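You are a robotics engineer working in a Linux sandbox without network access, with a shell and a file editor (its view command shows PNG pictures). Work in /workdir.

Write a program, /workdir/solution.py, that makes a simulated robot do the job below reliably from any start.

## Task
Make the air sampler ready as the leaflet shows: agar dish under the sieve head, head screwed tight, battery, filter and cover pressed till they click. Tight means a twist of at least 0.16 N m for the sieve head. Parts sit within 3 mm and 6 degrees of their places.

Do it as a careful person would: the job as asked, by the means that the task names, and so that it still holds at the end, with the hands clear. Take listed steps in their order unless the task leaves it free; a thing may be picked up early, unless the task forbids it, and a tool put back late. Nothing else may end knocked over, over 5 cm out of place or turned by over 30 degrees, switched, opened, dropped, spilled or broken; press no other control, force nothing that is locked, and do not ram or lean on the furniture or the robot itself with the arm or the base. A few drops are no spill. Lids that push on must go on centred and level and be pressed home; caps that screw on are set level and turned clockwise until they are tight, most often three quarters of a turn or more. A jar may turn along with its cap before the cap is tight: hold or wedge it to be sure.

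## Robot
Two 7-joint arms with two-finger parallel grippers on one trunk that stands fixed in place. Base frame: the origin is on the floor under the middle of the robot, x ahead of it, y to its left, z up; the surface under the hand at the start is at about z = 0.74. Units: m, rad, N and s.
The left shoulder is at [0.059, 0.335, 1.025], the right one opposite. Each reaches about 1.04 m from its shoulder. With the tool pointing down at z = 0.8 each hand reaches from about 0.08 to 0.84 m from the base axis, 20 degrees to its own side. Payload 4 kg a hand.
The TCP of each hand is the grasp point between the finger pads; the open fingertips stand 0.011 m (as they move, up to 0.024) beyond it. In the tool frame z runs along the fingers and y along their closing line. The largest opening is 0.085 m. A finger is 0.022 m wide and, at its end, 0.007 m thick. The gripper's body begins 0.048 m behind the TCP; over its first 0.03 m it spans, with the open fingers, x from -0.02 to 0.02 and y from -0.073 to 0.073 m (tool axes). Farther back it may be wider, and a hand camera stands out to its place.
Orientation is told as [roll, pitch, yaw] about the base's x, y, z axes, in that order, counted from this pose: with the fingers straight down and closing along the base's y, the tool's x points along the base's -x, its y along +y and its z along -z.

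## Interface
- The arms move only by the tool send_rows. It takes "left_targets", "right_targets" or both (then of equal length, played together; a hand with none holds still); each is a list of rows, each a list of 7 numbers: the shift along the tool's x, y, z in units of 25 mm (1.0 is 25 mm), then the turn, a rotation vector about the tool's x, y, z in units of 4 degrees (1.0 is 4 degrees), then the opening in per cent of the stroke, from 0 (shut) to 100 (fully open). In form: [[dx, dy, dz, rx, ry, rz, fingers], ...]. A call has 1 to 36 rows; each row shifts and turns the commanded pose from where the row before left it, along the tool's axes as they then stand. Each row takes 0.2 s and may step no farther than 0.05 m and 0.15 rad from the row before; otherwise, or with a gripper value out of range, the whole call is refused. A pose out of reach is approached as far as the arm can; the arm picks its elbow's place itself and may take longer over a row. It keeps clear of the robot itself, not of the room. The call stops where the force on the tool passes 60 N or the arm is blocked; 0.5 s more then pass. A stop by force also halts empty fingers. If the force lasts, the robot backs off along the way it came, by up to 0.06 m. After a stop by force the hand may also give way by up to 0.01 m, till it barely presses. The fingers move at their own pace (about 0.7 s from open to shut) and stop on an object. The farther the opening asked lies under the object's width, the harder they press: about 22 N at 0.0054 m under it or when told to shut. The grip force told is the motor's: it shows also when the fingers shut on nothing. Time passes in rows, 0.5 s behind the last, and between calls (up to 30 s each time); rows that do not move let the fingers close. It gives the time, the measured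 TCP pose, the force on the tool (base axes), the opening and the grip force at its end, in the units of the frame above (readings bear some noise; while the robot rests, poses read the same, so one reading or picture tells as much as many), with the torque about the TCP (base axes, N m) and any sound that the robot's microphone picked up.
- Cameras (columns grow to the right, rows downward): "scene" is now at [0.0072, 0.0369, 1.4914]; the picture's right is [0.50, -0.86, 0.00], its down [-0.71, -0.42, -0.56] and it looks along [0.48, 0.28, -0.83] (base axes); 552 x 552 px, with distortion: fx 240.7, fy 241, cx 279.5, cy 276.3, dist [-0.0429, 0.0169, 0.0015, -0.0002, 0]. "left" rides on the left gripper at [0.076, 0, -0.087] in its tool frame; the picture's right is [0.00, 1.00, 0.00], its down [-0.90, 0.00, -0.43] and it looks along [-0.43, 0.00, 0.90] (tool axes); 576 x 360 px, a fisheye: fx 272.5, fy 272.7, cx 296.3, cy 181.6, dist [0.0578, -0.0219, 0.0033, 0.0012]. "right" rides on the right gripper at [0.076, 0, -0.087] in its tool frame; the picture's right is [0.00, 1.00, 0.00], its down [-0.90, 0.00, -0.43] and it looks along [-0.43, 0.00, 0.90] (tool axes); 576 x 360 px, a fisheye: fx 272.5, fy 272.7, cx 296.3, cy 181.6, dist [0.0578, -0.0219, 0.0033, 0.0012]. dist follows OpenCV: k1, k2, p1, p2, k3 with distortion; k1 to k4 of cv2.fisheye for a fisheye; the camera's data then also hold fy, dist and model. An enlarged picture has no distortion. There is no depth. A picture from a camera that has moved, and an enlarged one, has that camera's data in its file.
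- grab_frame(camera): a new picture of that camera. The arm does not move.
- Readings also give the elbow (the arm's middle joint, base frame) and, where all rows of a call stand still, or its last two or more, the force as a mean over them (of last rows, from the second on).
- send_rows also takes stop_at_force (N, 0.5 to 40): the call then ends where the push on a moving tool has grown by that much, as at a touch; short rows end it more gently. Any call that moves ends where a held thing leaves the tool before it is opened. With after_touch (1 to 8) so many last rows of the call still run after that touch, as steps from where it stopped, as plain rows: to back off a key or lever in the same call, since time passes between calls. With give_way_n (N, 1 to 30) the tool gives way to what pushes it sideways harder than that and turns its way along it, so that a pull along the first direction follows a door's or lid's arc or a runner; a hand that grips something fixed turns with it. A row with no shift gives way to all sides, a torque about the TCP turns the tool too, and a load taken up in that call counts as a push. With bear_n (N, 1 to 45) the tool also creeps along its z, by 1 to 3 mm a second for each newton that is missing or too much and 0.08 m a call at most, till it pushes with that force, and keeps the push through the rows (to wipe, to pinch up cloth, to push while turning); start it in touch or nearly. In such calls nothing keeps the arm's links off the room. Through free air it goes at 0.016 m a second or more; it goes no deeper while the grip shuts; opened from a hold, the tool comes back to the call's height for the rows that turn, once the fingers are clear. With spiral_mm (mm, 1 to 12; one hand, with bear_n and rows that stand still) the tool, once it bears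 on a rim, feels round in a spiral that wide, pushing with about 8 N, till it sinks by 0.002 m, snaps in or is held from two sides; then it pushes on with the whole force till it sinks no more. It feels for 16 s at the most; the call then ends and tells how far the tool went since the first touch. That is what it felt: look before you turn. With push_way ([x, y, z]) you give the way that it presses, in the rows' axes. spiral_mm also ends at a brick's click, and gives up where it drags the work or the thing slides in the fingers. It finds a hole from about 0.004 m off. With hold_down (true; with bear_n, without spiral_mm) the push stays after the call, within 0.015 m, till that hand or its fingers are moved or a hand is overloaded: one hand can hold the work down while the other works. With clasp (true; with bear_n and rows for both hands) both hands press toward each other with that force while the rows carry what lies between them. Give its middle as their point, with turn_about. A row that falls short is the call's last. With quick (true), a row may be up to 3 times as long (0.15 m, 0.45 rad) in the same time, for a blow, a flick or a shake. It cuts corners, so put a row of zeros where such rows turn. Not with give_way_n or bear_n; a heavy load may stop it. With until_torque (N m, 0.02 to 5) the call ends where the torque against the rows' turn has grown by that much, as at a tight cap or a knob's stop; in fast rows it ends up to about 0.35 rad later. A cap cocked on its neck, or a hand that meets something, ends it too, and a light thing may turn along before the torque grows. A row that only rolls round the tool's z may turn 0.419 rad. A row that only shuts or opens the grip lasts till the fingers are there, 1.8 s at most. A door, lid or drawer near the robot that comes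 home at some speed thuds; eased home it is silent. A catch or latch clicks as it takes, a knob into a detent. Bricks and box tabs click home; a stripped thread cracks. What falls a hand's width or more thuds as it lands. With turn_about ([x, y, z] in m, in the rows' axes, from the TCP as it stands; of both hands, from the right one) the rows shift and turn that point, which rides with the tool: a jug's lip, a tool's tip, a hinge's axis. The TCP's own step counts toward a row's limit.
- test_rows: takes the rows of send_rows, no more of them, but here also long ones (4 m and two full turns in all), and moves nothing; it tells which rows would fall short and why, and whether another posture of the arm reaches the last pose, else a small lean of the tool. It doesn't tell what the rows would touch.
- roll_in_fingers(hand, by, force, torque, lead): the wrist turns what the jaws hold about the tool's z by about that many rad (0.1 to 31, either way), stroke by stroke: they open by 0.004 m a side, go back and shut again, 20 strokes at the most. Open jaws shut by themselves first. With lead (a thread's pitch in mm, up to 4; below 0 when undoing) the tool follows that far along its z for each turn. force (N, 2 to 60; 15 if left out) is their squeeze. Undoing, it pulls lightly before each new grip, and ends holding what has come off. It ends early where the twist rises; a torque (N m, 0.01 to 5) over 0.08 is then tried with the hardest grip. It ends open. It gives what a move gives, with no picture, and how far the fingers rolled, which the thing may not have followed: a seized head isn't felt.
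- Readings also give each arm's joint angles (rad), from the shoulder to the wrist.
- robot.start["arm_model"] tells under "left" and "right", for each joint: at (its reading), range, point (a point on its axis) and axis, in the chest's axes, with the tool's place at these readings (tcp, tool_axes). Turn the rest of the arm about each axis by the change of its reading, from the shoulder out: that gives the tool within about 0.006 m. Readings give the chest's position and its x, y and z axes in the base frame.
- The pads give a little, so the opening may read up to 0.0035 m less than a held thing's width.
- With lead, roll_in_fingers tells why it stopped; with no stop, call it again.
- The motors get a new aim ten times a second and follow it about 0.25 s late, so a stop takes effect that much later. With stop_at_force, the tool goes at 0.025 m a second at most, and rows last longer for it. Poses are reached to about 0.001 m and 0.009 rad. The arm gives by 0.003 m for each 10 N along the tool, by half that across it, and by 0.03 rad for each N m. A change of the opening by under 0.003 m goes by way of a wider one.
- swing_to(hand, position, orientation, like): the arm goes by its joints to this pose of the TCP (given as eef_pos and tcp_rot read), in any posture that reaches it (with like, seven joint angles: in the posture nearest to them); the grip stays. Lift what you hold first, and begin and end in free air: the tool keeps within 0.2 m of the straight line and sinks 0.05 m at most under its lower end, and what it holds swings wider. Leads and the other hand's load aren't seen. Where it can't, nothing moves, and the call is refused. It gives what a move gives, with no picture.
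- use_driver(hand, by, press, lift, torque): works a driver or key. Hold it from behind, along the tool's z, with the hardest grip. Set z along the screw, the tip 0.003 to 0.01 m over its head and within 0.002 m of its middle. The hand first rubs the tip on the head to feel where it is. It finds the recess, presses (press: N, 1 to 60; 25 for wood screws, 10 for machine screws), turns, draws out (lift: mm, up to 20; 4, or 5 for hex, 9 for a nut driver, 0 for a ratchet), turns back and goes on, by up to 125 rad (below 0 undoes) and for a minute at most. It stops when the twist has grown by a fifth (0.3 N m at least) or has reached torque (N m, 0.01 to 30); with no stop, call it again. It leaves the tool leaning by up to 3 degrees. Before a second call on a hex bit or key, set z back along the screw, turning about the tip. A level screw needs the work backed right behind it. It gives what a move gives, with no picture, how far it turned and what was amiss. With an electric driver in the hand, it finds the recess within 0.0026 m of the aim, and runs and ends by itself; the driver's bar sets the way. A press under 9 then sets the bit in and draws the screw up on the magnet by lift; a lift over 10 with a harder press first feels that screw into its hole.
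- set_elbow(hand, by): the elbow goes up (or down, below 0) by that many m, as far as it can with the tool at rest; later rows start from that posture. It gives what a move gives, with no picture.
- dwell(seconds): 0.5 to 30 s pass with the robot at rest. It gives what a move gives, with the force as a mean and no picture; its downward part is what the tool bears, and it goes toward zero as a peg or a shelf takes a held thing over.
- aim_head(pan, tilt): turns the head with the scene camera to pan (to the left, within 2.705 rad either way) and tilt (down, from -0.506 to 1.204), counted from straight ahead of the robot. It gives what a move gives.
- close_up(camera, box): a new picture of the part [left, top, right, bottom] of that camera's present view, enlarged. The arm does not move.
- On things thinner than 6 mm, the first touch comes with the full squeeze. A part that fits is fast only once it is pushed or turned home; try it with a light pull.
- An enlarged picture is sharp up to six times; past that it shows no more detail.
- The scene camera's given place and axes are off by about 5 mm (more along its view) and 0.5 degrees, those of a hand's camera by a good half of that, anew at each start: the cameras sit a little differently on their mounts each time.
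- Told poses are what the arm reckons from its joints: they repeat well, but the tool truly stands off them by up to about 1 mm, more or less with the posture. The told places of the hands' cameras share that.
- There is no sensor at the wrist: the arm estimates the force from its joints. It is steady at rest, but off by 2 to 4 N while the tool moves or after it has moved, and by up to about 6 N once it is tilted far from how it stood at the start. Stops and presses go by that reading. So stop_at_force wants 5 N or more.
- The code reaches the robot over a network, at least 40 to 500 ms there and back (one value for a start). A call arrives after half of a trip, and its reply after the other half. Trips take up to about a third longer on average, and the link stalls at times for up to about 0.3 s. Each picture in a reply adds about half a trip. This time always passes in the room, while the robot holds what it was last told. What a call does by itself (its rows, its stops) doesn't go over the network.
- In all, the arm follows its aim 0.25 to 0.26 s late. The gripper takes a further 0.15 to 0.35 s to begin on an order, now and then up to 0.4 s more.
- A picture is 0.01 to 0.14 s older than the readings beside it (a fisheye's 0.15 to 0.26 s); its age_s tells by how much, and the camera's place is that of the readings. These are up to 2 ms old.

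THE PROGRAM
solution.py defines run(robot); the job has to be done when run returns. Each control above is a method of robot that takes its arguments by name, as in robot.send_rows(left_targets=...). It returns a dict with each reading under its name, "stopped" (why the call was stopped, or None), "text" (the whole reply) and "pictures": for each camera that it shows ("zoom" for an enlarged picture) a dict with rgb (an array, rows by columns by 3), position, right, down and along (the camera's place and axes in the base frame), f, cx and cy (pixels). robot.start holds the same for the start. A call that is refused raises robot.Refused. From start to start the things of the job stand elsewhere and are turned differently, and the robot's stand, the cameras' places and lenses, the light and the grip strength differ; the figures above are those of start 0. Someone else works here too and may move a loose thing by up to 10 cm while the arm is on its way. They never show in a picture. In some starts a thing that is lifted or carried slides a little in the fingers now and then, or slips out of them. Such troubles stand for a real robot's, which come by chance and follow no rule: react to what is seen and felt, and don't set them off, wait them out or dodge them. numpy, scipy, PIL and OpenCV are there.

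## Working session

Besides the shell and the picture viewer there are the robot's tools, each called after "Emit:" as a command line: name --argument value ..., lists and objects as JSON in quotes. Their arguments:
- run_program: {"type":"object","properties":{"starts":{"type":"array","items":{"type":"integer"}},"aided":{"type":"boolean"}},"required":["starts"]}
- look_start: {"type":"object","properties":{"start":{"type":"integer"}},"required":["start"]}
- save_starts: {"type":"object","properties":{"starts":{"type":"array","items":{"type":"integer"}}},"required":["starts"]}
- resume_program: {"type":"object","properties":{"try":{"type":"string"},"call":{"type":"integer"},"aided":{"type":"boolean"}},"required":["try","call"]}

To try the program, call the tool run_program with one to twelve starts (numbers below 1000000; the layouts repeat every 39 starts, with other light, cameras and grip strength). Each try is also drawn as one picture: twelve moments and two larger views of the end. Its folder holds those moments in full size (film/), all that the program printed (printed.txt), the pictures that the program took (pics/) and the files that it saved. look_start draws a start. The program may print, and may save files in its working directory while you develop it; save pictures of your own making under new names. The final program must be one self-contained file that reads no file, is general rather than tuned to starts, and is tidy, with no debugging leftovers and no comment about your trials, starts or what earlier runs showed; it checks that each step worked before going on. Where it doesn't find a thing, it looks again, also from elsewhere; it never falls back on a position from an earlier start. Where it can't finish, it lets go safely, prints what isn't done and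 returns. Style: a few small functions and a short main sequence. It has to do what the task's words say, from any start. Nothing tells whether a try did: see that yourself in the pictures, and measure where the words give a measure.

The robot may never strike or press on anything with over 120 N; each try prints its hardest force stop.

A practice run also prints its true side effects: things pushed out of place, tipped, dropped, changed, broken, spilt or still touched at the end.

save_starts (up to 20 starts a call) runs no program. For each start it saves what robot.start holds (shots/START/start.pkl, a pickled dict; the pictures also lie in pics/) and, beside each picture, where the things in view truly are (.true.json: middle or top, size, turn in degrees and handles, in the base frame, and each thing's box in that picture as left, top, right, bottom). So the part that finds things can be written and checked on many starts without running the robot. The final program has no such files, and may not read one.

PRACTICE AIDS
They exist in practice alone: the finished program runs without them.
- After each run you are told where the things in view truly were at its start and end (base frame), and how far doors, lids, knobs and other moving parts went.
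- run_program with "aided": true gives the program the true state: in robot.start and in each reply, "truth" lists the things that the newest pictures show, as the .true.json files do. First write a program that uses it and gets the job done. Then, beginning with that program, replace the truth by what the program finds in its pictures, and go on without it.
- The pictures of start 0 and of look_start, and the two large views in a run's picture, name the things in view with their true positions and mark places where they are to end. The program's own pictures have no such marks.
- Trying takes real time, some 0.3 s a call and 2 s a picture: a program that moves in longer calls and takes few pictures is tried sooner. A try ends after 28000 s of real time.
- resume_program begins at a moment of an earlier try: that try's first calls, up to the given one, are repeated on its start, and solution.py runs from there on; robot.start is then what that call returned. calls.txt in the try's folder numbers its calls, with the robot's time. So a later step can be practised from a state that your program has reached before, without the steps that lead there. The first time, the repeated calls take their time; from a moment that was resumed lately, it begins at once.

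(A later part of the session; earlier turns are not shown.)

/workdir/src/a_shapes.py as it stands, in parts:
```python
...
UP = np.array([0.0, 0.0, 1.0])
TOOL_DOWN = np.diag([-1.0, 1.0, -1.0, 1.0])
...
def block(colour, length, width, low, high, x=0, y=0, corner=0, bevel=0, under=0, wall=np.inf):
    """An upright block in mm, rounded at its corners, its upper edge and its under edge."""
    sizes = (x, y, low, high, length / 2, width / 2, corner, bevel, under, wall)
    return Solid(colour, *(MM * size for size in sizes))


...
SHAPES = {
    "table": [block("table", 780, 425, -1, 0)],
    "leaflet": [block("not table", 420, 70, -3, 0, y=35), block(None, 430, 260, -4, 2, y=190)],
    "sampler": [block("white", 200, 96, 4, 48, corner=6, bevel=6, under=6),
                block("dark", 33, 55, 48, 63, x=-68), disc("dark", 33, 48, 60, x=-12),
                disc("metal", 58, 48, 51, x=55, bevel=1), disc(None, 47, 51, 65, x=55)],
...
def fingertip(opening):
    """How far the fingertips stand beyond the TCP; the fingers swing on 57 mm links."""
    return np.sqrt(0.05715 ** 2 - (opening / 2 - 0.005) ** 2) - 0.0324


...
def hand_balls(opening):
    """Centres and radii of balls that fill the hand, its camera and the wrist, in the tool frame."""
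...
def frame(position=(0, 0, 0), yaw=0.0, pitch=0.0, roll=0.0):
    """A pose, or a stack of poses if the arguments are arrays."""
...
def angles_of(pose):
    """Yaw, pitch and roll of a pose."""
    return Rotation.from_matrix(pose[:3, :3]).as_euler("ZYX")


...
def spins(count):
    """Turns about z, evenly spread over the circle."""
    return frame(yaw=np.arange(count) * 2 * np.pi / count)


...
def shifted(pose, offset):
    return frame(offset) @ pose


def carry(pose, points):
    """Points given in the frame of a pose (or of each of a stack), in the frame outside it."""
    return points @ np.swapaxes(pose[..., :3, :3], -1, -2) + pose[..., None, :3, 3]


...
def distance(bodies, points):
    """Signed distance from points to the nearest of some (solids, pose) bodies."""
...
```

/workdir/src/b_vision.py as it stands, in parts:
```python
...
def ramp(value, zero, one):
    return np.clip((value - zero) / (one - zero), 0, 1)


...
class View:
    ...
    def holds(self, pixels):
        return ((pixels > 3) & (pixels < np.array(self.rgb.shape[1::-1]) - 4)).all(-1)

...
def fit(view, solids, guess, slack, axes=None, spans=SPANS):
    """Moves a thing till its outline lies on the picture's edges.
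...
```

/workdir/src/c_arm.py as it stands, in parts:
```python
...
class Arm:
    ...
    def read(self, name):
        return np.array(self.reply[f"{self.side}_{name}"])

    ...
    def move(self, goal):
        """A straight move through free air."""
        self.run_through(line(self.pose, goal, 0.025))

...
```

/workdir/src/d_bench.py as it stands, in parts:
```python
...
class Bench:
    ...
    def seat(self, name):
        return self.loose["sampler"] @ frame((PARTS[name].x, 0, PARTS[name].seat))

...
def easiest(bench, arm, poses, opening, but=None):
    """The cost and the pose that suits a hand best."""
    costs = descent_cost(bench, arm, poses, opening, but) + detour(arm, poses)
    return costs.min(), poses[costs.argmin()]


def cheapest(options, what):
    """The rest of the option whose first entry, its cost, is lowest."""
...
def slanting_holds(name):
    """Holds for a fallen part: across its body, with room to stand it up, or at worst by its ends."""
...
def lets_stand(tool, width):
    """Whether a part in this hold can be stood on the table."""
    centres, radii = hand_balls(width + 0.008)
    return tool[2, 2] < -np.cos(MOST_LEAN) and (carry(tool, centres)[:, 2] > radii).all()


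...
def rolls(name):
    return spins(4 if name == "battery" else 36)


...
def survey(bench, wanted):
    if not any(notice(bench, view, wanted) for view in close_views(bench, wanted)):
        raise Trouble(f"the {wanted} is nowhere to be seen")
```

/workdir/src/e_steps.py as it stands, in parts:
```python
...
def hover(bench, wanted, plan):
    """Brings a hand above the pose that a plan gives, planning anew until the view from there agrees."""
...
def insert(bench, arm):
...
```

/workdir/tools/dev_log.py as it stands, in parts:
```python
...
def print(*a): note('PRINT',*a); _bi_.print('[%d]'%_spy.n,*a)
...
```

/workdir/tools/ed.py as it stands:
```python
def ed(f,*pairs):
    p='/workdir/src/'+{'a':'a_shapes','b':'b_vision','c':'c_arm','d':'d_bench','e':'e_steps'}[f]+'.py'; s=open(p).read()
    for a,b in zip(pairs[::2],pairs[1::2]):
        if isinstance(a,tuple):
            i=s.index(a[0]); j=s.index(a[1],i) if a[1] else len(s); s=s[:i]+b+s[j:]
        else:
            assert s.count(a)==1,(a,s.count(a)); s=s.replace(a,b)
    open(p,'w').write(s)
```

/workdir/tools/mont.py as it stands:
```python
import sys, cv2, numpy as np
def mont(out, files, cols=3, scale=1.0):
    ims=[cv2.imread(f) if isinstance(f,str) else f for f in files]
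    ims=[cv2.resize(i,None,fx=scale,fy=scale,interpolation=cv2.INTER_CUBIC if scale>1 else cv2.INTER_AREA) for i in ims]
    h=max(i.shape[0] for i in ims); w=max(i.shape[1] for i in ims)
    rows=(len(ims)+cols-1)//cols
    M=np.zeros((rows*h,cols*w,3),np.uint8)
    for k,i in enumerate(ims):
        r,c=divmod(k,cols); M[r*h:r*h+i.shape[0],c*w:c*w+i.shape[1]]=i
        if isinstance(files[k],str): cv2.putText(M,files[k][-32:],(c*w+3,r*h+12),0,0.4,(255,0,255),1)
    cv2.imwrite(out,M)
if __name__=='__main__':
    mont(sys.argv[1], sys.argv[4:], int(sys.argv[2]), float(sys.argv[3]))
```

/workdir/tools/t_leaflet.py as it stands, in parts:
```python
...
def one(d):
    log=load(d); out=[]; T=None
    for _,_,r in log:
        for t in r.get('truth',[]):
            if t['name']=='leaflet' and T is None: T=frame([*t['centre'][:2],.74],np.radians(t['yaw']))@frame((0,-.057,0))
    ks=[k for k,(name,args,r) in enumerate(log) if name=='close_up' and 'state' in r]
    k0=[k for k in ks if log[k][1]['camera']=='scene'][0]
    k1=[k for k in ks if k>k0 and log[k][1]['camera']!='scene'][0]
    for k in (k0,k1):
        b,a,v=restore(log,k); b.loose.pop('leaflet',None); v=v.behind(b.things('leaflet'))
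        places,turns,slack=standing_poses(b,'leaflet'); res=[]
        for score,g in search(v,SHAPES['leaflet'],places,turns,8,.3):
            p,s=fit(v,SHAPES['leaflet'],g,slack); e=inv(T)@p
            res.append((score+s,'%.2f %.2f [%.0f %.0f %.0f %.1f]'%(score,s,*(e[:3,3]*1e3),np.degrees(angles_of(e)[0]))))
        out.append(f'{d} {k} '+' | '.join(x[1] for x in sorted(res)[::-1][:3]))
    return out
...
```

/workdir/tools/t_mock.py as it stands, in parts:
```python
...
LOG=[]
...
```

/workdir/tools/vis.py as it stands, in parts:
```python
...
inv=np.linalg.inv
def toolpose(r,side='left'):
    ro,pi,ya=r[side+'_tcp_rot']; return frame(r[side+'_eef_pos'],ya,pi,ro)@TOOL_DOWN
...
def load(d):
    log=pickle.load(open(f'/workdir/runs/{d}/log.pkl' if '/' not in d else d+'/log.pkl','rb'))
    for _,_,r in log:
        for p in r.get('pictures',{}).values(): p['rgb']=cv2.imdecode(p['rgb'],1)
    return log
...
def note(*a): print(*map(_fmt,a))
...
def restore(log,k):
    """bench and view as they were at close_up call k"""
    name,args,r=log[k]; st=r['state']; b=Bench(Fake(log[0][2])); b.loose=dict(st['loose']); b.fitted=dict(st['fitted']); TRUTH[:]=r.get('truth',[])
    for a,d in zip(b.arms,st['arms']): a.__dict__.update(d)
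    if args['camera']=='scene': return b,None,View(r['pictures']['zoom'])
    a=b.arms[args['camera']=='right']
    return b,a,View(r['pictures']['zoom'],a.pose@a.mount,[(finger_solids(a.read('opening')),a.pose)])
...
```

View /workdir/tmp/o.png

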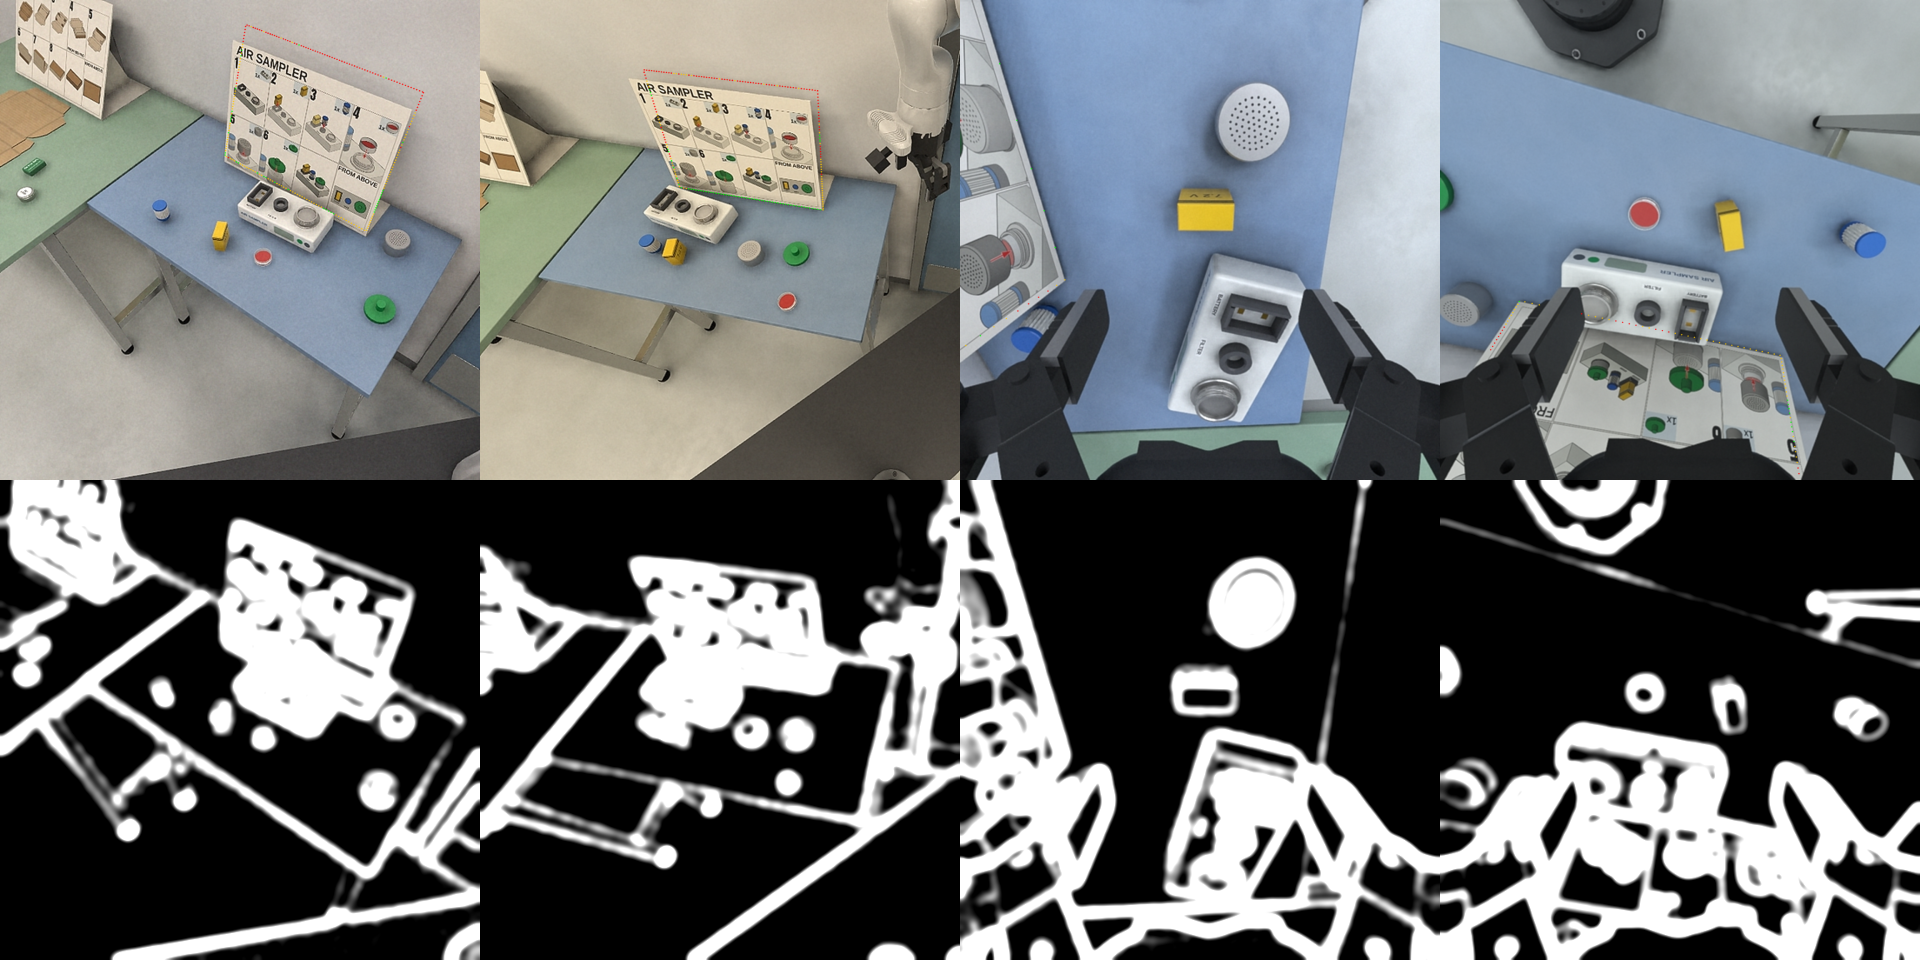

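```bash
cd /workdir && cat > tmp/v2.py <<'EOF'
import sys; sys.path.insert(0,'tools')
from vis import *
import glob,os
data=[]
for d in sorted(glob.glob('runs/024*'))+sorted(glob.glob('runs/021*')):
    log=load(os.path.basename(d))
    t=[t for _,_,r in log for t in r.get('truth',[]) if t['name']=='leaflet'][0]
    T=frame([*t['centre'][:2],.74],np.radians(t['yaw']))@frame((0,-.058,0))
    ks=[k for k,(name,args,r) in enumerate(log) if name=='close_up' and 'state' in r]
    k0=[k for k in ks if log[k][1]['camera']=='scene'][0]
    data.append((T,restore(log,k0)[2]))
for lean in (72,74,76,78,80,82):
    h=295/np.sin(np.radians(lean)); S=[block('metal',420,h,-1,0,y=h/2)]
    R=[fit(v,S,T@frame(roll=np.radians(lean)),np.array([.02,.02,.01,.1,.01,.02]),T) for T,v in data]
    print(lean,h,np.median([s for p,s in R]),np.array([np.degrees(angles_of(p)[2]) for p,s in R]).round(1))
    R=[fit(v,S,T@frame(roll=np.radians(lean)),np.array([.02,.02,.01,.01,.01,.02]),T) for T,v in data]
    print('    ',np.array([s for p,s in R]))
EOF
python3 tmp/v2.py
```

```text
72 310.1813561502888 0.9278887702709573 [71.7 77.4 76.9 77.3 77.7 77.  76.9 76.4 75.  77.6 77.7 76.9 69.1 74.1 77.1 77.5 76.8 77.9 77.  77.3 78.3 76.6]
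     [0.63 0.71 0.71 0.73 0.64 0.55 0.79 0.54 0.77 0.78 0.75 0.77 0.61 0.71 0.6  0.69 0.77 0.69 0.66 0.66 0.66 0.75]
74 306.8883335791726 0.9916660879227724 [76.  76.7 76.  76.2 76.7 76.  75.9 75.7 74.2 76.8 76.8 76.  76.3 76.2 76.1 76.5 76.  76.8 76.2 76.5 76.6 75.8]
     [0.82 0.97 0.83 0.85 0.98 0.82 0.9  0.95 0.96 0.97 0.96 0.96 0.96 0.78 0.96 0.76 0.99 0.92 0.97 0.88 0.74 0.98]
76 304.0310206582199 1.0 [75.  76.  75.4 75.6 75.9 75.4 75.3 75.2 73.5 76.1 76.1 75.6 75.5 75.3 75.4 75.7 75.3 75.9 75.6 75.9 75.6 75.1]
     [0.93 1.   1.   1.   1.   0.91 0.99 0.99 0.77 0.98 0.97 1.   0.98 0.97 0.99 1.   1.   0.98 1.   1.   1.   1.  ]
78 301.5904754851837 1.0 [74.4 75.5 74.9 75.2 75.2 74.9 74.8 74.9 82.9 75.5 75.5 75.2 74.8 74.7 74.9 75.1 74.8 75.3 75.  75.3 75.  74.6]
     [0.8  0.75 0.69 0.7  0.73 0.83 0.69 0.68 0.61 0.69 0.74 0.72 0.79 0.62 0.73 0.77 0.73 0.7  0.74 0.72 0.82 0.73]
80 299.5508505062948 0.9852802514405448 [73.9 83.  83.2 74.9 74.7 74.6 74.4 74.5 82.4 84.1 84.2 82.2 74.3 74.2 74.6 74.7 74.3 85.8 84.4 84.4 74.5 74.1]
     [0.65 0.69 0.63 0.55 0.62 0.69 0.57 0.57 0.62 0.63 0.69 0.59 0.62 0.72 0.55 0.52 0.6  0.62 0.56 0.59 0.6  0.64]
82 297.8991338929923 0.7393660035581433 [73.5 83.7 83.9 84.1 84.7 75.3 84.  82.6 82.  84.4 83.7 81.9 73.9 73.8 75.9 85.6 83.3 85.5 83.9 84.  74.1 83.2]
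     [0.71 0.68 0.63 0.59 0.75 0.53 0.56 0.67 0.76 0.6  0.68 0.65 0.6  0.62 0.52 0.54 0.76 0.61 0.72 0.56 0.58 0.72]
```

```bash
cd /workdir && python3 - <<'EOF'
import sys; sys.path.insert(0,'tools')
from ed import ed
ed('a','''[block("not table", 420, 70, -3, 0, y=35), block(None, 430, 260, -4, 2, y=190)]''','''[block("print", 420, 305, -1, 0, y=152.5)]''',
'BOARD = [block(None, 440, 350, -20, 10, y=159)]','BOARD = [block(None, 428, 330, -12, 4, y=150)]')
ed('b','''    maps["not table"] = 1 - maps["table"]
''','','''    maps["holes"] = -maps["rim"]
''','''    maps["holes"] = -maps["rim"]
    maps["print"] = ramp(cv2.GaussianBlur(np.abs(maps["rim"]), (0, 0), 5), 0.006, 0.016) * (1 - maps["table"])
''','if colour == "metal":','if colour in ("metal", "print"):')
ed('d','roll=np.radians(68)','roll=np.radians(75)')
EOF
sed -i 's/(0,-.057,0)/(0,-.059,0)/' tools/t_leaflet.py; time python3 tools/t_leaflet.py 015 021 024
```

```text
015_start1 13 0.82 0.80 [-3 12 0 0.4] | 0.61 0.38 [-87 44 0 -17.3] | 0.59 0.34 [14 62 -0 -18.1]
015_start10 13 0.78 0.81 [-4 -0 0 0.1] | 0.63 0.40 [-101 8 -0 -3.3] | 0.63 0.37 [-47 -28 0 -16.7]
015_start2 13 0.83 0.99 [3 -5 -0 -0.1] | 0.63 0.43 [-75 35 0 -14.3] | 0.64 0.37 [13 48 -0 -20.9]
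015_start3 13 0.89 0.99 [5 -0 -0 0.5] | 0.61 0.39 [-47 13 -0 -11.4] | 0.60 0.30 [7 52 0 -15.6]
015_start5 13 0.88 0.71 [-0 -11 -0 -1.4] | 0.66 0.34 [-43 1 0 -12.1] | 0.61 0.38 [-85 30 -0 -20.3]
015_start7 13 0.87 0.80 [0 1 -0 -0.1] | 0.62 0.46 [-97 51 0 -18.5] | 0.65 0.40 [-44 11 -0 -9.7]
021_start12 13 0.87 0.73 [-3 -15 -0 -1.6] | 0.66 0.39 [-45 1 -0 -11.3] | 0.61 0.33 [11 39 0 -23.3]
021_start14 13 0.88 0.74 [0 -17 -0 -2.0] | 0.58 0.36 [11 34 0 -18.4] | 0.59 0.32 [-50 -23 -0 -18.4]
021_start15 13 0.88 0.59 [15 -5 -0 1.0] | 0.68 0.40 [-36 1 -0 -7.6] | 0.63 0.41 [-83 5 -0 -19.3]
021_start16 13 0.87 0.74 [5 -3 -0 -1.2] | 0.65 0.36 [-29 3 0 -8.9] | 0.64 0.37 [-75 31 -0 -15.8]
021_start17 13 0.79 0.82 [-7 -5 0 0.7] | 0.59 0.37 [-3 47 -0 -18.8]
021_start18 13 0.85 0.88 [4 9 -0 1.4] | 0.67 0.40 [5 -34 0 -6.6] | 0.60 0.41 [-31 -8 -0 -14.4]
021_start19 13 0.80 0.76 [3 5 -0 0.3] | 0.59 0.30 [-24 -20 -0 -11.8] | 0.58 0.21 [38 -23 -0 -12.6]
021_start40 13 0.83 0.79 [4 8 -0 0.2] | 0.61 0.34 [-82 41 -0 -15.1]
021_start46 13 0.90 0.67 [-1 2 -0 -1.6] | 0.62 0.35 [-84 41 -0 -20.1] | 0.64 0.33 [-40 8 -0 -12.6]
021_start56 13 0.82 1.00 [9 -3 -0 0.7] | 0.72 0.39 [37 -15 0 5.8] | 0.63 0.48 [-85 34 -0 -16.7]
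024_start39 13 0.92 0.63 [2 -20 -0 -3.0] | 0.76 0.32 [29 17 -0 14.5]
024_start41 13 0.87 0.96 [2 11 0 -0.6] | 0.75 0.42 [-37 21 -0 -6.6] | 0.66 0.38 [-78 44 -0 -14.8]
024_start42 13 0.93 0.93 [7 6 -0 -1.4] | 0.72 0.29 [19 58 -0 14.8] | 0.65 0.31 [-80 45 -0 -17.2]
024_start43 13 0.88 0.93 [-2 5 -0 0.9] | 0.63 0.43 [-88 21 -0 -15.0] | 0.60 0.37 [5 55 0 -16.2]
024_start44 13 0.91 0.80 [-6 -4 -0 0.1] | 0.71 0.36 [-51 12 0 -10.3] | 0.64 0.39 [-84 44 0 -16.2]
024_start45 13 0.85 0.69 [9 -18 -0 -1.6] | 0.61 0.48 [-62 -33 -0 -22.6] | 0.63 0.38 [17 39 -0 -19.4]
024_start47 13 0.86 1.00 [-0 0 -0 0.4] | 0.68 0.34 [-84 33 0 -15.6]
024_start48 13 0.90 0.99 [-2 -7 -0 0.4] | 0.67 0.41 [-92 20 0 -13.8] | 0.72 0.27 [-3 48 -0 14.2]
024_start49 13 0.75 0.62 [5 15 -0 -0.2] | 0.73 0.58 [-36 13 0 -1.7] | 0.63 0.30 [-100 36 0 -12.4]
024_start50 13 0.85 0.84 [-4 3 -0 0.5] | 0.64 0.38 [-41 -7 -0 -11.6] | 0.63 0.33 [-87 35 -0 -15.1]
024_start51 13 0.84 0.92 [9 12 0 -0.3] | 0.70 0.37 [-35 26 -0 -7.9] | 0.64 0.32 [-89 50 -0 -19.1]
024_start52 19 0.71 0.77 [20 3 -0 -0.0] | 0.69 0.59 [-27 8 -0 -2.4] | 0.66 0.43 [-81 26 -0 -9.6]
015_start1 17 0.39 0.35 [-125 25 -0 -12.2] | 0.40 0.20 [-68 3 -0 -8.5] | 0.38 0.19 [-72 -80 0 -16.9]
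015_start10 17 0.38 0.26 [-196 39 -0 -8.7] | 0.39 0.24 [-134 25 0 -13.1] | 0.35 0.21 [-69 3 0 10.9]
015_start2 17 0.43 0.71 [-1 4 0 -1.6] | 0.39 0.26 [-76 17 0 -6.6]
015_start3 17 0.44 0.42 [-28 0 0 -0.3] | 0.42 0.41 [39 0 -0 -0.3] | 0.39 0.35 [-90 32 0 -15.8]
015_start5 17 0.49 0.81 [-0 2 0 0.1] | 0.43 0.18 [-61 -0 0 7.9] | 0.38 0.07 [-38 -41 0 -15.7]
015_start7 17 0.50 0.15 [-76 -24 0 6.0] | 0.39 0.16 [-140 11 0 11.6] | 0.35 0.20 [-108 -98 0 -12.6]
021_start12 19 0.45 0.80 [0 1 0 -0.3] | 0.43 0.32 [12 -42 0 11.8] | 0.40 0.26 [-72 11 -0 -8.8]
021_start14 19 0.45 0.80 [-1 4 0 -0.2] | 0.39 0.22 [-74 3 0 -6.2] | 0.34 0.13 [-24 -40 -0 -20.7]
021_start15 19 0.35 0.19 [100 -132 0 8.2] | 0.42 0.05 [235 -99 0 0.8]
021_start16 20 0.39 0.63 [-2 -4 0 -1.8] | 0.36 0.48 [-206 -9 0 5.0] | 0.38 0.41 [41 1 0 0.1]
021_start17 19 0.51 0.13 [13 -142 0 13.1] | 0.40 0.20 [-67 1 -0 -5.5] | 0.37 0.22 [48 -110 0 -16.4]
021_start18 19 0.44 0.94 [-3 1 0 -1.4] | 0.40 0.51 [115 28 0 1.9] | 0.41 0.47 [42 10 -0 4.8]
021_start19 19 0.38 0.29 [-223 26 -0 -9.5] | 0.34 0.13 [-210 -93 -0 11.9] | 0.35 0.11 [-193 -46 0 3.3]
021_start40 19 0.45 0.85 [-2 3 0 0.2] | 0.37 0.36 [-1 43 0 15.6] | 0.38 0.23 [50 -7 0 13.9]
021_start46 19 0.35 0.64 [40 3 -0 4.6] | 0.35 0.46 [-3 10 0 -0.5] | 0.32 0.42 [98 -0 -0 -11.8]
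021_start56 19 0.43 0.48 [-6 5 -0 -1.5] | 0.41 0.24 [-72 7 -0 -2.4] | 0.45 0.15 [1 -140 -0 -7.2]
024_start39 19 0.44 0.53 [110 25 -0 6.1] | 0.43 0.53 [-16 9 -0 -7.1] | 0.43 0.26 [58 -6 0 11.5]
024_start41 19 0.41 0.51 [-2 29 -0 7.4] | 0.39 0.52 [-42 3 0 -0.3] | 0.40 0.26 [16 -3 0 9.6]
024_start42 19 0.34 0.60 [25 1 -0 -0.5] | 0.42 0.37 [70 17 0 12.8] | 0.39 0.35 [135 31 0 14.8]
024_start43 19 0.51 0.39 [44 -102 -0 0.5] | 0.55 0.20 [-34 -97 -0 -6.3] | 0.35 0.34 [-27 -36 -0 -13.5]
024_start44 19 0.37 0.34 [195 -5 0 11.2] | 0.33 0.24 [123 -15 0 10.9] | 0.35 0.15 [53 -32 0 18.4]
024_start45 20 0.37 0.21 [-77 -50 -0 -18.8] | 0.47 0.10 [-63 -113 -0 1.5] | 0.40 0.12 [-113 -112 -0 3.7]
024_start47 19 0.43 0.62 [-18 14 0 -0.2] | 0.50 0.42 [-196 -132 0 5.6] | 0.49 0.34 [-149 -118 0 12.8]
024_start48 19 0.48 0.90 [-2 3 -0 0.0] | 0.43 0.24 [36 -31 0 17.6]
024_start49 19 
024_start50 19 0.50 0.61 [4 16 -0 -2.2] | 0.45 0.29 [-41 -5 0 -4.7] | 0.37 0.11 [-90 -22 -0 -14.9]
024_start51 19 0.46 0.67 [10 -5 0 2.4] | 0.42 0.49 [-2 49 0 10.8] | 0.42 0.27 [-72 7 -0 -13.2]
024_start52 25 0.41 0.57 [109 11 -0 3.3] | 0.41 0.35 [-29 16 -0 -5.6] | 0.46 0.07 [-3 -25 -0 17.2]
real	0m14.778s
user	0m25.116s
sys	0m1.258s
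```

```bash
cd /workdir && python3 - <<'EOF'
import sys; sys.path.insert(0,'tools')
from ed import ed
ed('a','''[block("print", 420, 305, -1, 0, y=152.5)]''','''[block("print", 426, 245, -4, 2, y=182.5), block("not table", 420, 70, -3, 0, y=35)]''')
ed('b','''    maps["rim"] = ''','''    maps["not table"] = 1 - maps["table"]
    maps["rim"] = ''','''0.016) * (1 - maps["table"])''','''0.016) * maps["not table"]''','if colour in ("metal", "print"):','if colour == "metal":',
'if solid.colour not in view.maps:','if solid.colour in (None, "print"):')
EOF
python3 tools/t_leaflet.py 015 021 024 | head -28; cat tools/t_mock.py; cat tools/t_mock2.py
```

```text
015_start1 13 0.88 0.87 [2 13 0 0.1] | 0.69 0.32 [7 57 -0 -13.7]
015_start10 13 0.86 0.94 [1 -0 -0 -0.0] | 0.67 0.36 [-85 27 -0 -14.7]
015_start2 13 0.88 0.93 [2 -3 -0 -0.4]
015_start3 13 0.91 0.98 [4 1 0 0.3] | 0.65 0.38 [6 52 0 -15.8]
015_start5 13 0.93 0.96 [1 -7 0 -0.3] | 0.72 0.50 [-44 17 0 -11.0] | 0.66 0.48 [-82 39 -0 -18.1]
015_start7 13 0.92 0.92 [5 1 -0 -0.2] | 0.70 0.55 [-46 21 -0 -9.7] | 0.64 0.50 [-124 69 0 -23.5]
021_start12 13 0.91 0.93 [-3 -11 -0 -0.6] | 0.65 0.51 [-85 36 -0 -17.4] | 0.69 0.46 [-46 9 0 -11.2]
021_start14 13 0.90 0.95 [2 -14 0 -0.6] | 0.72 0.25 [30 24 -0 15.0]
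021_start15 13 0.91 0.87 [3 -5 -0 1.0] | 0.74 0.41 [9 49 -0 20.4] | 0.66 0.49 [-85 29 0 -15.4]
021_start16 13 0.90 0.91 [6 1 -0 0.1] | 0.68 0.32 [13 55 0 -16.2] | 0.67 0.32 [-52 12 -0 -5.8]
021_start17 13 0.85 0.86 [3 -5 -0 0.4] | 0.71 0.31 [5 48 0 19.6]
021_start18 13 0.89 0.94 [4 12 0 0.9] | 0.64 0.51 [-52 41 -0 -13.3] | 0.55 0.39 [-49 -16 0 -22.1]
021_start19 13 0.86 1.00 [2 5 -0 0.2]
021_start40 13 0.90 1.00 [2 9 0 -0.2] | 0.68 0.54 [-39 26 -0 -8.2]
021_start46 13 0.92 0.95 [5 -1 0 -0.4] | 0.68 0.47 [-75 42 0 -17.5]
021_start56 13 0.87 0.92 [17 -3 -0 0.4]
024_start39 13 0.94 0.95 [8 -17 -0 0.0] | 0.75 0.36 [24 22 0 18.7]
024_start41 13 0.91 0.88 [7 11 -0 -0.5] | 0.77 0.41 [1 60 0 17.3] | 0.68 0.43 [-89 55 0 -16.3]
024_start42 13 0.95 0.99 [6 9 0 -1.1] | 0.68 0.48 [-70 40 0 -15.9] | 0.76 0.36 [9 58 -0 15.3]
024_start43 13 0.90 0.85 [11 6 -0 0.7] | 0.65 0.35 [19 54 -0 -16.4]
024_start44 13 0.94 0.96 [-6 -0 -0 0.7] | 0.69 0.37 [-59 16 0 -9.8]
024_start45 13 0.87 0.69 [13 -14 -0 0.5] | 0.75 0.47 [16 39 0 18.6]
024_start47 13 0.91 0.86 [-4 1 -0 -0.1] | 0.70 0.59 [-73 32 -0 -13.3]
024_start48 13 0.91 1.00 [-3 -6 -0 0.5] | 0.69 0.63 [-78 22 -0 -10.5] | 0.77 0.47 [-5 47 -0 16.1]
024_start49 13 0.84 0.84 [-9 8 -0 -0.2] | 0.72 0.79 [-58 8 -0 -0.3] | 0.66 0.49 [-103 35 -0 -14.4]
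024_start50 13 0.90 0.95 [-5 6 -0 0.1] | 0.71 0.70 [-50 6 -0 0.0] | 0.67 0.46 [-87 48 0 -15.2]
024_start51 13 0.92 0.97 [10 11 -0 -0.3] | 0.72 0.54 [15 61 0 16.1] | 0.72 0.52 [-36 31 -0 -9.2]
024_start52 19 0.74 0.86 [3 3 -0 0.0] | 0.68 0.53 [-11 55 -0 15.5] | 0.66 0.55 [-93 30 -0 -9.3]
import sys,time,os; sys.path.insert(0,'/workdir/tools')
os.environ['OMP_NUM_THREADS']='1'; os.environ['OPENBLAS_NUM_THREADS']='1'
import warnings; warnings.simplefilter("ignore")
import vis; from vis import *
from multiprocessing import Pool
L=pickle.load(open('/workdir/tools/layouts.pkl','rb'))
LOG=[]
def nt(*a):
    if a[0] in('plan',): LOG.append(' '.join(map(vis._fmt,a)))
vis.note=nt
def setpose(a,p):
    a.reply=dict(a.reply); a.reply[a.side+'_eef_pos']=p[:3,3]; a.reply[a.side+'_tcp_rot']=angles_of(p@TOOL_DOWN)[::-1]
    if not a.load: a.reply[a.side+'_opening']=a.jaws
def follow(a,poses,start=None,**k): setpose(a,poses[-1])
def close_on(a,w,s): a.jaws=w-s; a.reply[a.side+'_opening']=w; a.picks+=1
Arm.follow=follow; Arm.swing=lambda a,g:setpose(a,g); Arm.close_on=close_on; Arm.look=lambda a,p:None; Arm.picks=0
def cal(a): a.mount_support=1
Arm.calibrate=cal
vis.notice=lambda *a:True; vis.confirm=lambda *a:np.eye(4); vis.measure_load=lambda *a:None; vis.locate=lambda *a,**k:True
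def setup(s,name):
    b=Bench(Fake(pickle.load(open(f'/workdir/shots/{s}/start.pkl','rb')))); b.loose={k:v.copy() for k,v in L[s].items()}
    for n in PARTS:
        if n==name: break
        del b.loose[n]; b.fitted[n]=frame((PARTS[n].x,0,PARTS[n].seat if n!='head' else .052))
    for a in b.arms: draw_back(b,a)
    return b
def job(args):
    s,name,tilt,seed=args; rng=np.random.default_rng(seed*100+s); b=setup(s,name); p0=b.loose[name]
    while True:
        T=tilted(name,tilt,72); r=rng.uniform(0,.09); an=rng.uniform(0,7)
        p=shifted(grounded(name,T[rng.integers(len(T))]),p0[:3,3]+[r*np.cos(an),r*np.sin(an),0])
        loc=(inv(b.loose['table'])@p)[:3,3]
        if distance(b.things(name),carry(p,hull(SHAPES[name]))).min()>.001 and abs(loc[0])<.37 and abs(loc[1])<.19: break
    b.loose[name]=p; LOG.clear(); t=time.process_time()
    near=min((distance([bd],carry(p,hull(SHAPES[name]))).min(),n) for n,bd in [(n,(BOARD if n=='leaflet' else SHAPES[n],b.loose[n])) for n in b.loose if n not in(name,'table')])
    try: a=vis.fetch(b,name); vis.travel(b,a,above(vis.placing(b,a)[1])); res='ok'
    except Trouble as e: res=str(e)
    return args,res,sum(a.picks for a in b.arms),vis._fmt(p),near,list(LOG),time.process_time()-t
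if __name__=='__main__':
    cases=[(c.split(':')[0],int(c.split(':')[1])) for c in sys.argv[1].split(',')]; n=int(sys.argv[2])
    R=Pool(2).map(job,[(s,name,t,k) for name,t in cases for s in range(20) for k in range(n)],1)
    pickle.dump(R,open('/workdir/tmp/mock.pkl','wb'))
    for c in cases:
        Q=[r for r in R if r[0][1:3]==c]
        print(c,'ok',sum(r[1]=='ok' for r in Q),'of',len(Q),'picks',np.bincount([r[2] for r in Q if r[1]=='ok']),'t %.1f'%np.mean([r[-1] for r in Q]))
        for r in [r for r in Q if r[1]!='ok'][:8]: print('   ',r[0],r[1],r[2],r[3],'%.0f %s'%(r[4][0]*1e3,r[4][1]))
from t_mock import *
def follow(a,poses,start=None,**k): setpose(a,poses[-1]); a.heard='snap'
Arm.follow=follow
vis.inspect=lambda *a:None
def th(b,a,hold,angle,gently): b.fitted['head'][2,3]=.052; return False,1
vis.twist_head=th
def job2(args):
    s,seed=args; rng=np.random.default_rng(seed*100+s); b=setup(s,'battery'); name='sampler' if seed%2==0 else list(PARTS)[rng.integers(5)]; p0=b.loose[name]
    for i in range(10000):
        an=rng.uniform(0,7); r=.1 if i<200 else .04
        p=shifted(p0,[r*np.cos(an),r*np.sin(an),0]); H=carry(p,hull(SHAPES[name])); loc=carry(inv(b.loose['table']),H)
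        if distance(b.things(name),H).min()>.003 and all(distance([(SHAPES[name],p)],carry(b.loose[n],hull(SHAPES[n]))).min()>.003 for n in PARTS if n!=name) and (np.abs(loc[:,:2])<[.39,.21]).all(): break
    b.loose[name]=p; LOG.clear()
    try: vis.look_down_at(b,b.loose['sampler'][:3,3]); vis.assemble(b); [vis.park(b,a) for a in b.arms]; res='ok'
    except Trouble as e: res=str(e)
    far=[]
    for spot in carry(b.loose["table"], grid([0, 0.25, -0.25, -0.47], [-0.05])):
        try: vis.look_down_at(b,spot)
        except Trouble as e: far.append(str(e))
    return args,name,res,sum(a.picks for a in b.arms),vis._fmt(p),far,list(LOG)
if __name__=='__main__':
    R=Pool(2).map(job2,[(s,k) for s in range(20) for k in range(int(sys.argv[1]))],1); pickle.dump(R,open('/workdir/tmp/mock2.pkl','wb'))
    print('ok',sum(r[2]=='ok' for r in R),'of',len(R),'picks',np.bincount([r[3] for r in R]))
    for r in R:
        if r[2]!='ok' or r[5] and r[0][1]==0: print(*r[:6])
```

```bash
cd /workdir && python3 - <<'EOF'
import sys; sys.path.insert(0,'tools')
from ed import ed
ed('d','"leaflet": (0.55, 0.4)','"leaflet": (0.45, 0.5)',
'''    by_ends = frame(length / 2 * UP, roll=np.pi / 2) @ TOOL_DOWN @ frame((0.005 - fingertip(length)) * UP)
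    yield 20, length, rolls(name) @ by_ends
''','''    by_ends = frame(length / 2 * UP, roll=np.pi / 2) @ TOOL_DOWN @ frame((0.003 - fingertip(length)) * UP)
    yield 20, length, spins(36) @ by_ends
''')
ed('e',('        for arm, (penalty, width, tools) in product(bench.arms, [*holds','    arm.move(shifted(pose, 0.05 * UP))'),'''        for arm, (penalty, width, tools) in product(bench.arms, [*holds(name), *slanting_holds(name)]):
            putting, _ = easiest(bench, arm, bench.seat(name) @ tools, width + 0.008, name)
            regripping = 12 if lets_stand(tools[0], width) else 35
            for cramped, opening in ((0, width + 0.016), (2, width + 0.007)):
                taking, pose = easiest(bench, arm, bench.loose[name] @ tools, opening, name)
                options.append((penalty + cramped + taking + min(putting, regripping), arm, pose, width, opening))
        return cheapest(options, f"take the {name}")

    arm, pose, width, opening = hover(bench, name, plan)
    arm.jaws = opening
''','''        survey(bench, "leaflet")
    survey(bench, "sampler")
''','''        survey(bench, "leaflet")
    rough = dict(bench.loose)
    survey(bench, "sampler")
    head_camera_error = (bench.loose["sampler"] - rough.get("sampler", np.inf))[:3, 3]
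    if np.linalg.norm(head_camera_error) < 0.035:
        for name in rough:
            if name == "leaflet" or bench.loose[name] is rough[name]:
                bench.loose[name] = shifted(rough[name], head_camera_error)
''')
EOF
cat > tmp/fixL.py <<'EOF'
import sys; sys.path.insert(0,'tools')
from vis import *
L=pickle.load(open('/workdir/tools/layouts.pkl','rb'))
for s in range(20):
    t=[t for t in json.load(open(f'/workdir/shots/{s}/pics/000_scene.true.json'))['things'] if t['name']=='leaflet']
    old=L[s]['leaflet']
    T=frame([*t[0]['centre'][:2],.74],np.radians(t[0]['yaw']))@frame((0,-.059,0),roll=np.radians(75)) if t else frame(old[:3,3],angles_of(old)[0],0,np.radians(75))
    note(s,inv(old)@T,inv(L[s]['table'])@T); L[s]['leaflet']=T
pickle.dump(L,open('/workdir/tools/layouts.pkl','wb'))
EOF
python3 tmp/fixL.py
python3 - <<'EOF'
s=open('/workdir/tools/t_mock2.py').read()
s=s.replace("    b.loose[name]=p; LOG.clear()","    b.loose[name]=p if seed else p0; LOG.clear()")
open('/workdir/tools/t_mock2.py','w').write(s)
EOF
cd tools; time python3 t_mock2.py 5
```

```text
0 <0.0 -59.0 0.0 | 0.0 0.0 75.0> <24.8 84.8 0.0 | -0.1 -0.0 75.0>
1 <0.0 -59.0 0.0 | 0.0 0.0 75.0> <24.5 83.8 0.0 | -0.8 -0.0 75.0>
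2 <0.0 -59.0 0.0 | 0.0 0.0 75.0> <-8.4 94.9 -0.0 | -0.4 0.0 75.0>
3 <0.0 -59.0 0.0 | 0.0 0.0 75.0> <-39.7 77.2 0.0 | 1.7 0.0 75.0>
ok 100 of 100 picks [  0   0   0   0   0 100]Traceback (most recent call last):
  File "/workdir/tmp/fixL.py", line 6, in <module>
    old=L[s]['leaflet']
        ~~~~^^^^^^^^^^^
KeyError: 'leaflet'

real	5m12.226s
user	10m19.413s
sys	0m0.194s
```

```bash
cd /workdir && cat > tools/mk_layouts.py <<'EOF'
import sys,os; sys.path.insert(0,'tools')
from vis import *
L=pickle.load(open('/workdir/tools/layouts.pkl','rb'))
for d in sorted(glob.glob('runs/015*')+glob.glob('runs/021*')+glob.glob('runs/024*')):
    s=int(d.split('start')[1])%39; log=load(os.path.basename(d))
    t=[t for _,_,r in log for t in r.get('truth',[]) if t['name']=='leaflet']
    T=frame([*t[0]['centre'][:2],.74],np.radians(t[0]['yaw']))@frame((0,-.059,0),roll=np.radians(75)); L[s]['leaflet']=T
    room=[]
    for k,(n,a,r) in enumerate(log):
        for side in('left','right'):
            if side+'_eef_pos' in r:
                c,rad=hand_balls(r[side+'_opening']); dd=distance([([block(None,420,305,-3,0,y=152.5)],T)],carry(toolpose(r,side),c))-rad
                room.append((round(dd.min()*1e3,1),k,side,tuple((c[dd.argmin()]*1e3).round().tolist())))
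    note(d,s,inv(L[s]['table'])@T,min(room),np.abs(np.array([x['centre'] for x in t])-t[0]['centre']).max())
print([sorted(set(SHAPES)-set(L[s])) for s in range(20)])
pickle.dump(L,open('/workdir/tools/layouts.pkl','wb'))
EOF
python3 tools/mk_layouts.py; cd tools; time python3 t_mock2.py 5
```

```text
runs/015_start1 1 <24.5 83.8 0.0 | -0.8 -0.0 75.0> (np.float64(6.7), 76, 'left', (82.0, 0.0, -102.0)) 0
runs/015_start10 10 <107.0 68.6 0.0 | -1.4 0.0 75.0> (np.float64(8.6), 40, 'left', (4.0, 31.0, 7.0)) 0
runs/015_start2 2 <-8.4 94.9 -0.0 | -0.4 0.0 75.0> (np.float64(35.7), 72, 'left', (82.0, 0.0, -102.0)) 0
runs/015_start3 3 <-39.7 77.2 0.0 | 1.7 0.0 75.0> (np.float64(29.7), 58, 'left', (4.0, -45.0, -34.0)) 0
runs/015_start5 5 <2.4 98.2 0.0 | 0.5 0.0 75.0> (np.float64(14.4), 23, 'left', (82.0, 0.0, -102.0)) 0
runs/015_start7 7 <-32.7 80.4 0.0 | 5.0 0.0 75.0> (np.float64(83.9), 57, 'left', (8.0, -30.0, 17.0)) 0
runs/021_start12 12 <13.3 108.0 0.0 | 1.5 0.0 75.0> (np.float64(15.3), 60, 'left', (82.0, 0.0, -102.0)) 0
runs/021_start14 14 <-7.5 95.1 0.0 | 0.8 0.0 75.0> (np.float64(19.1), 161, 'left', (0.0, 50.0, -75.0)) 0
runs/021_start15 15 <-22.8 93.0 0.0 | -0.3 -0.0 75.0> (np.float64(34.8), 35, 'right', (82.0, 0.0, -102.0)) 0
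runs/021_start16 16 <0.4 89.4 0.0 | -0.1 -0.0 75.0> (np.float64(31.4), 86, 'right', (4.0, -53.0, -38.0)) 0
runs/021_start17 17 <6.0 103.3 0.0 | 0.1 0.0 75.0> (np.float64(30.2), 77, 'right', (0.0, 50.0, -75.0)) 0
runs/021_start18 18 <5.7 71.0 0.0 | 2.5 0.0 75.0> (np.float64(11.1), 85, 'left', (0.0, -50.0, -75.0)) 0
runs/021_start19 19 <19.1 91.1 0.0 | 1.7 0.0 75.0> (np.float64(20.4), 35, 'left', (4.0, -48.0, -35.0)) 0.001
runs/021_start40 1 <24.5 83.8 0.0 | -0.8 -0.0 75.0> (np.float64(18.1), 44, 'left', (82.0, 0.0, -102.0)) 0
runs/021_start46 7 <-32.7 80.4 0.0 | 5.0 0.0 75.0> (np.float64(60.3), 18, 'right', (82.0, 0.0, -102.0)) 0
runs/021_start56 17 <6.0 103.3 0.0 | 0.1 0.0 75.0> (np.float64(45.9), 77, 'left', (4.0, 53.0, -38.0)) 0
runs/024_start39 0 <24.8 84.8 0.0 | -0.1 -0.0 75.0> (np.float64(28.8), 27, 'left', (82.0, 0.0, -102.0)) 0
runs/024_start41 2 <-8.4 94.9 -0.0 | -0.4 0.0 75.0> (np.float64(36.2), 128, 'left', (82.0, 0.0, -102.0)) 0
runs/024_start42 3 <-39.7 77.2 0.0 | 1.7 0.0 75.0> (np.float64(8.6), 0, 'left', (-8.0, 46.0, 7.0)) 0
runs/024_start43 4 <-62.7 67.7 0.0 | 0.5 -0.0 75.0> (np.float64(14.2), 85, 'right', (82.0, 0.0, -102.0)) 0
runs/024_start44 5 <2.4 98.2 0.0 | 0.5 0.0 75.0> (np.float64(13.9), 25, 'left', (82.0, 0.0, -102.0)) 0
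runs/024_start45 6 <-0.6 108.4 0.0 | 0.2 0.0 75.0> (np.float64(127.5), 2, 'right', (-8.0, 46.0, 7.0)) 0
runs/024_start47 8 <-1.0 95.8 0.0 | 0.2 0.0 75.0> (np.float64(23.1), 91, 'right', (-4.0, 53.0, -38.0)) 0
runs/024_start48 9 <5.8 91.8 -0.0 | -0.1 -0.0 75.0> (np.float64(155.9), 25, 'left', (0.0, 50.0, -75.0)) 0
runs/024_start49 10 <107.0 68.6 0.0 | -1.4 0.0 75.0> (np.float64(96.4), 20, 'right', (4.0, 61.0, -43.0)) 0
runs/024_start50 11 <2.7 94.0 -0.0 | -0.2 -0.0 75.0> (np.float64(3.6), 131, 'left', (82.0, 0.0, -102.0)) 0
runs/024_start51 12 <13.3 108.0 0.0 | 1.5 0.0 75.0> (np.float64(13.0), 70, 'left', (82.0, 0.0, -102.0)) 0
runs/024_start52 13 <-3.8 86.1 0.0 | 0.7 0.0 75.0> (np.float64(39.7), 165, 'left', (82.0, 0.0, -102.0)) 0
[['fallen dish', 'fallen head'], ['fallen dish', 'fallen head'], ['fallen dish', 'fallen head'], ['fallen dish', 'fallen head'], ['fallen dish', 'fallen head'], ['fallen dish', 'fallen head'], ['fallen dish', 'fallen head'], ['fallen dish', 'fallen head'], ['fallen dish', 'fallen head'], ['fallen dish', 'fallen head'], ['fallen dish', 'fallen head'], ['fallen dish', 'fallen head'], ['fallen dish', 'fallen head'], ['fallen dish', 'fallen head'], ['fallen dish', 'fallen head'], ['fallen dish', 'fallen head'], ['fallen dish', 'fallen head'], ['fallen dish', 'fallen head'], ['fallen dish', 'fallen head'], ['fallen dish', 'fallen head']]
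ok 100 of 100 picks [  0   0   0   0   0 100]
real	5m14.810s
user	10m24.171s
sys	0m0.270s
```

```bash
cd /workdir && sed -i 's/BOARD = \[block(None, 428, 330, -12, 4, y=150)\]/BOARD = [block(None, 428, 330, -60, 4, y=150)]/' src/a_shapes.py && cd tools && time timeout 570 python3 t_mock.py battery:90,filter:90,cover:141 4
```

```text
('battery', 90) ok 80 of 80 picks [ 0  8 50 21  1] t 2.6
('filter', 90) ok 79 of 80 picks [ 0 39 40] t 1.5
    (8, 'filter', 90, 1) no hand has room to take the filter 0 <755.2 -29.0 755.9 | 55.0 90.0 0.0> 17 sampler
('cover', 141) ok 79 of 80 picks [ 0  0 66 13] t 2.9
    (19, 'cover', 141, 2) the right hand has no clear way 1 <410.1 -4.6 766.6 | -115.0 -39.0 0.0> 178 leaflet
real	5m12.490s
user	10m12.184s
sys	0m5.779s
```

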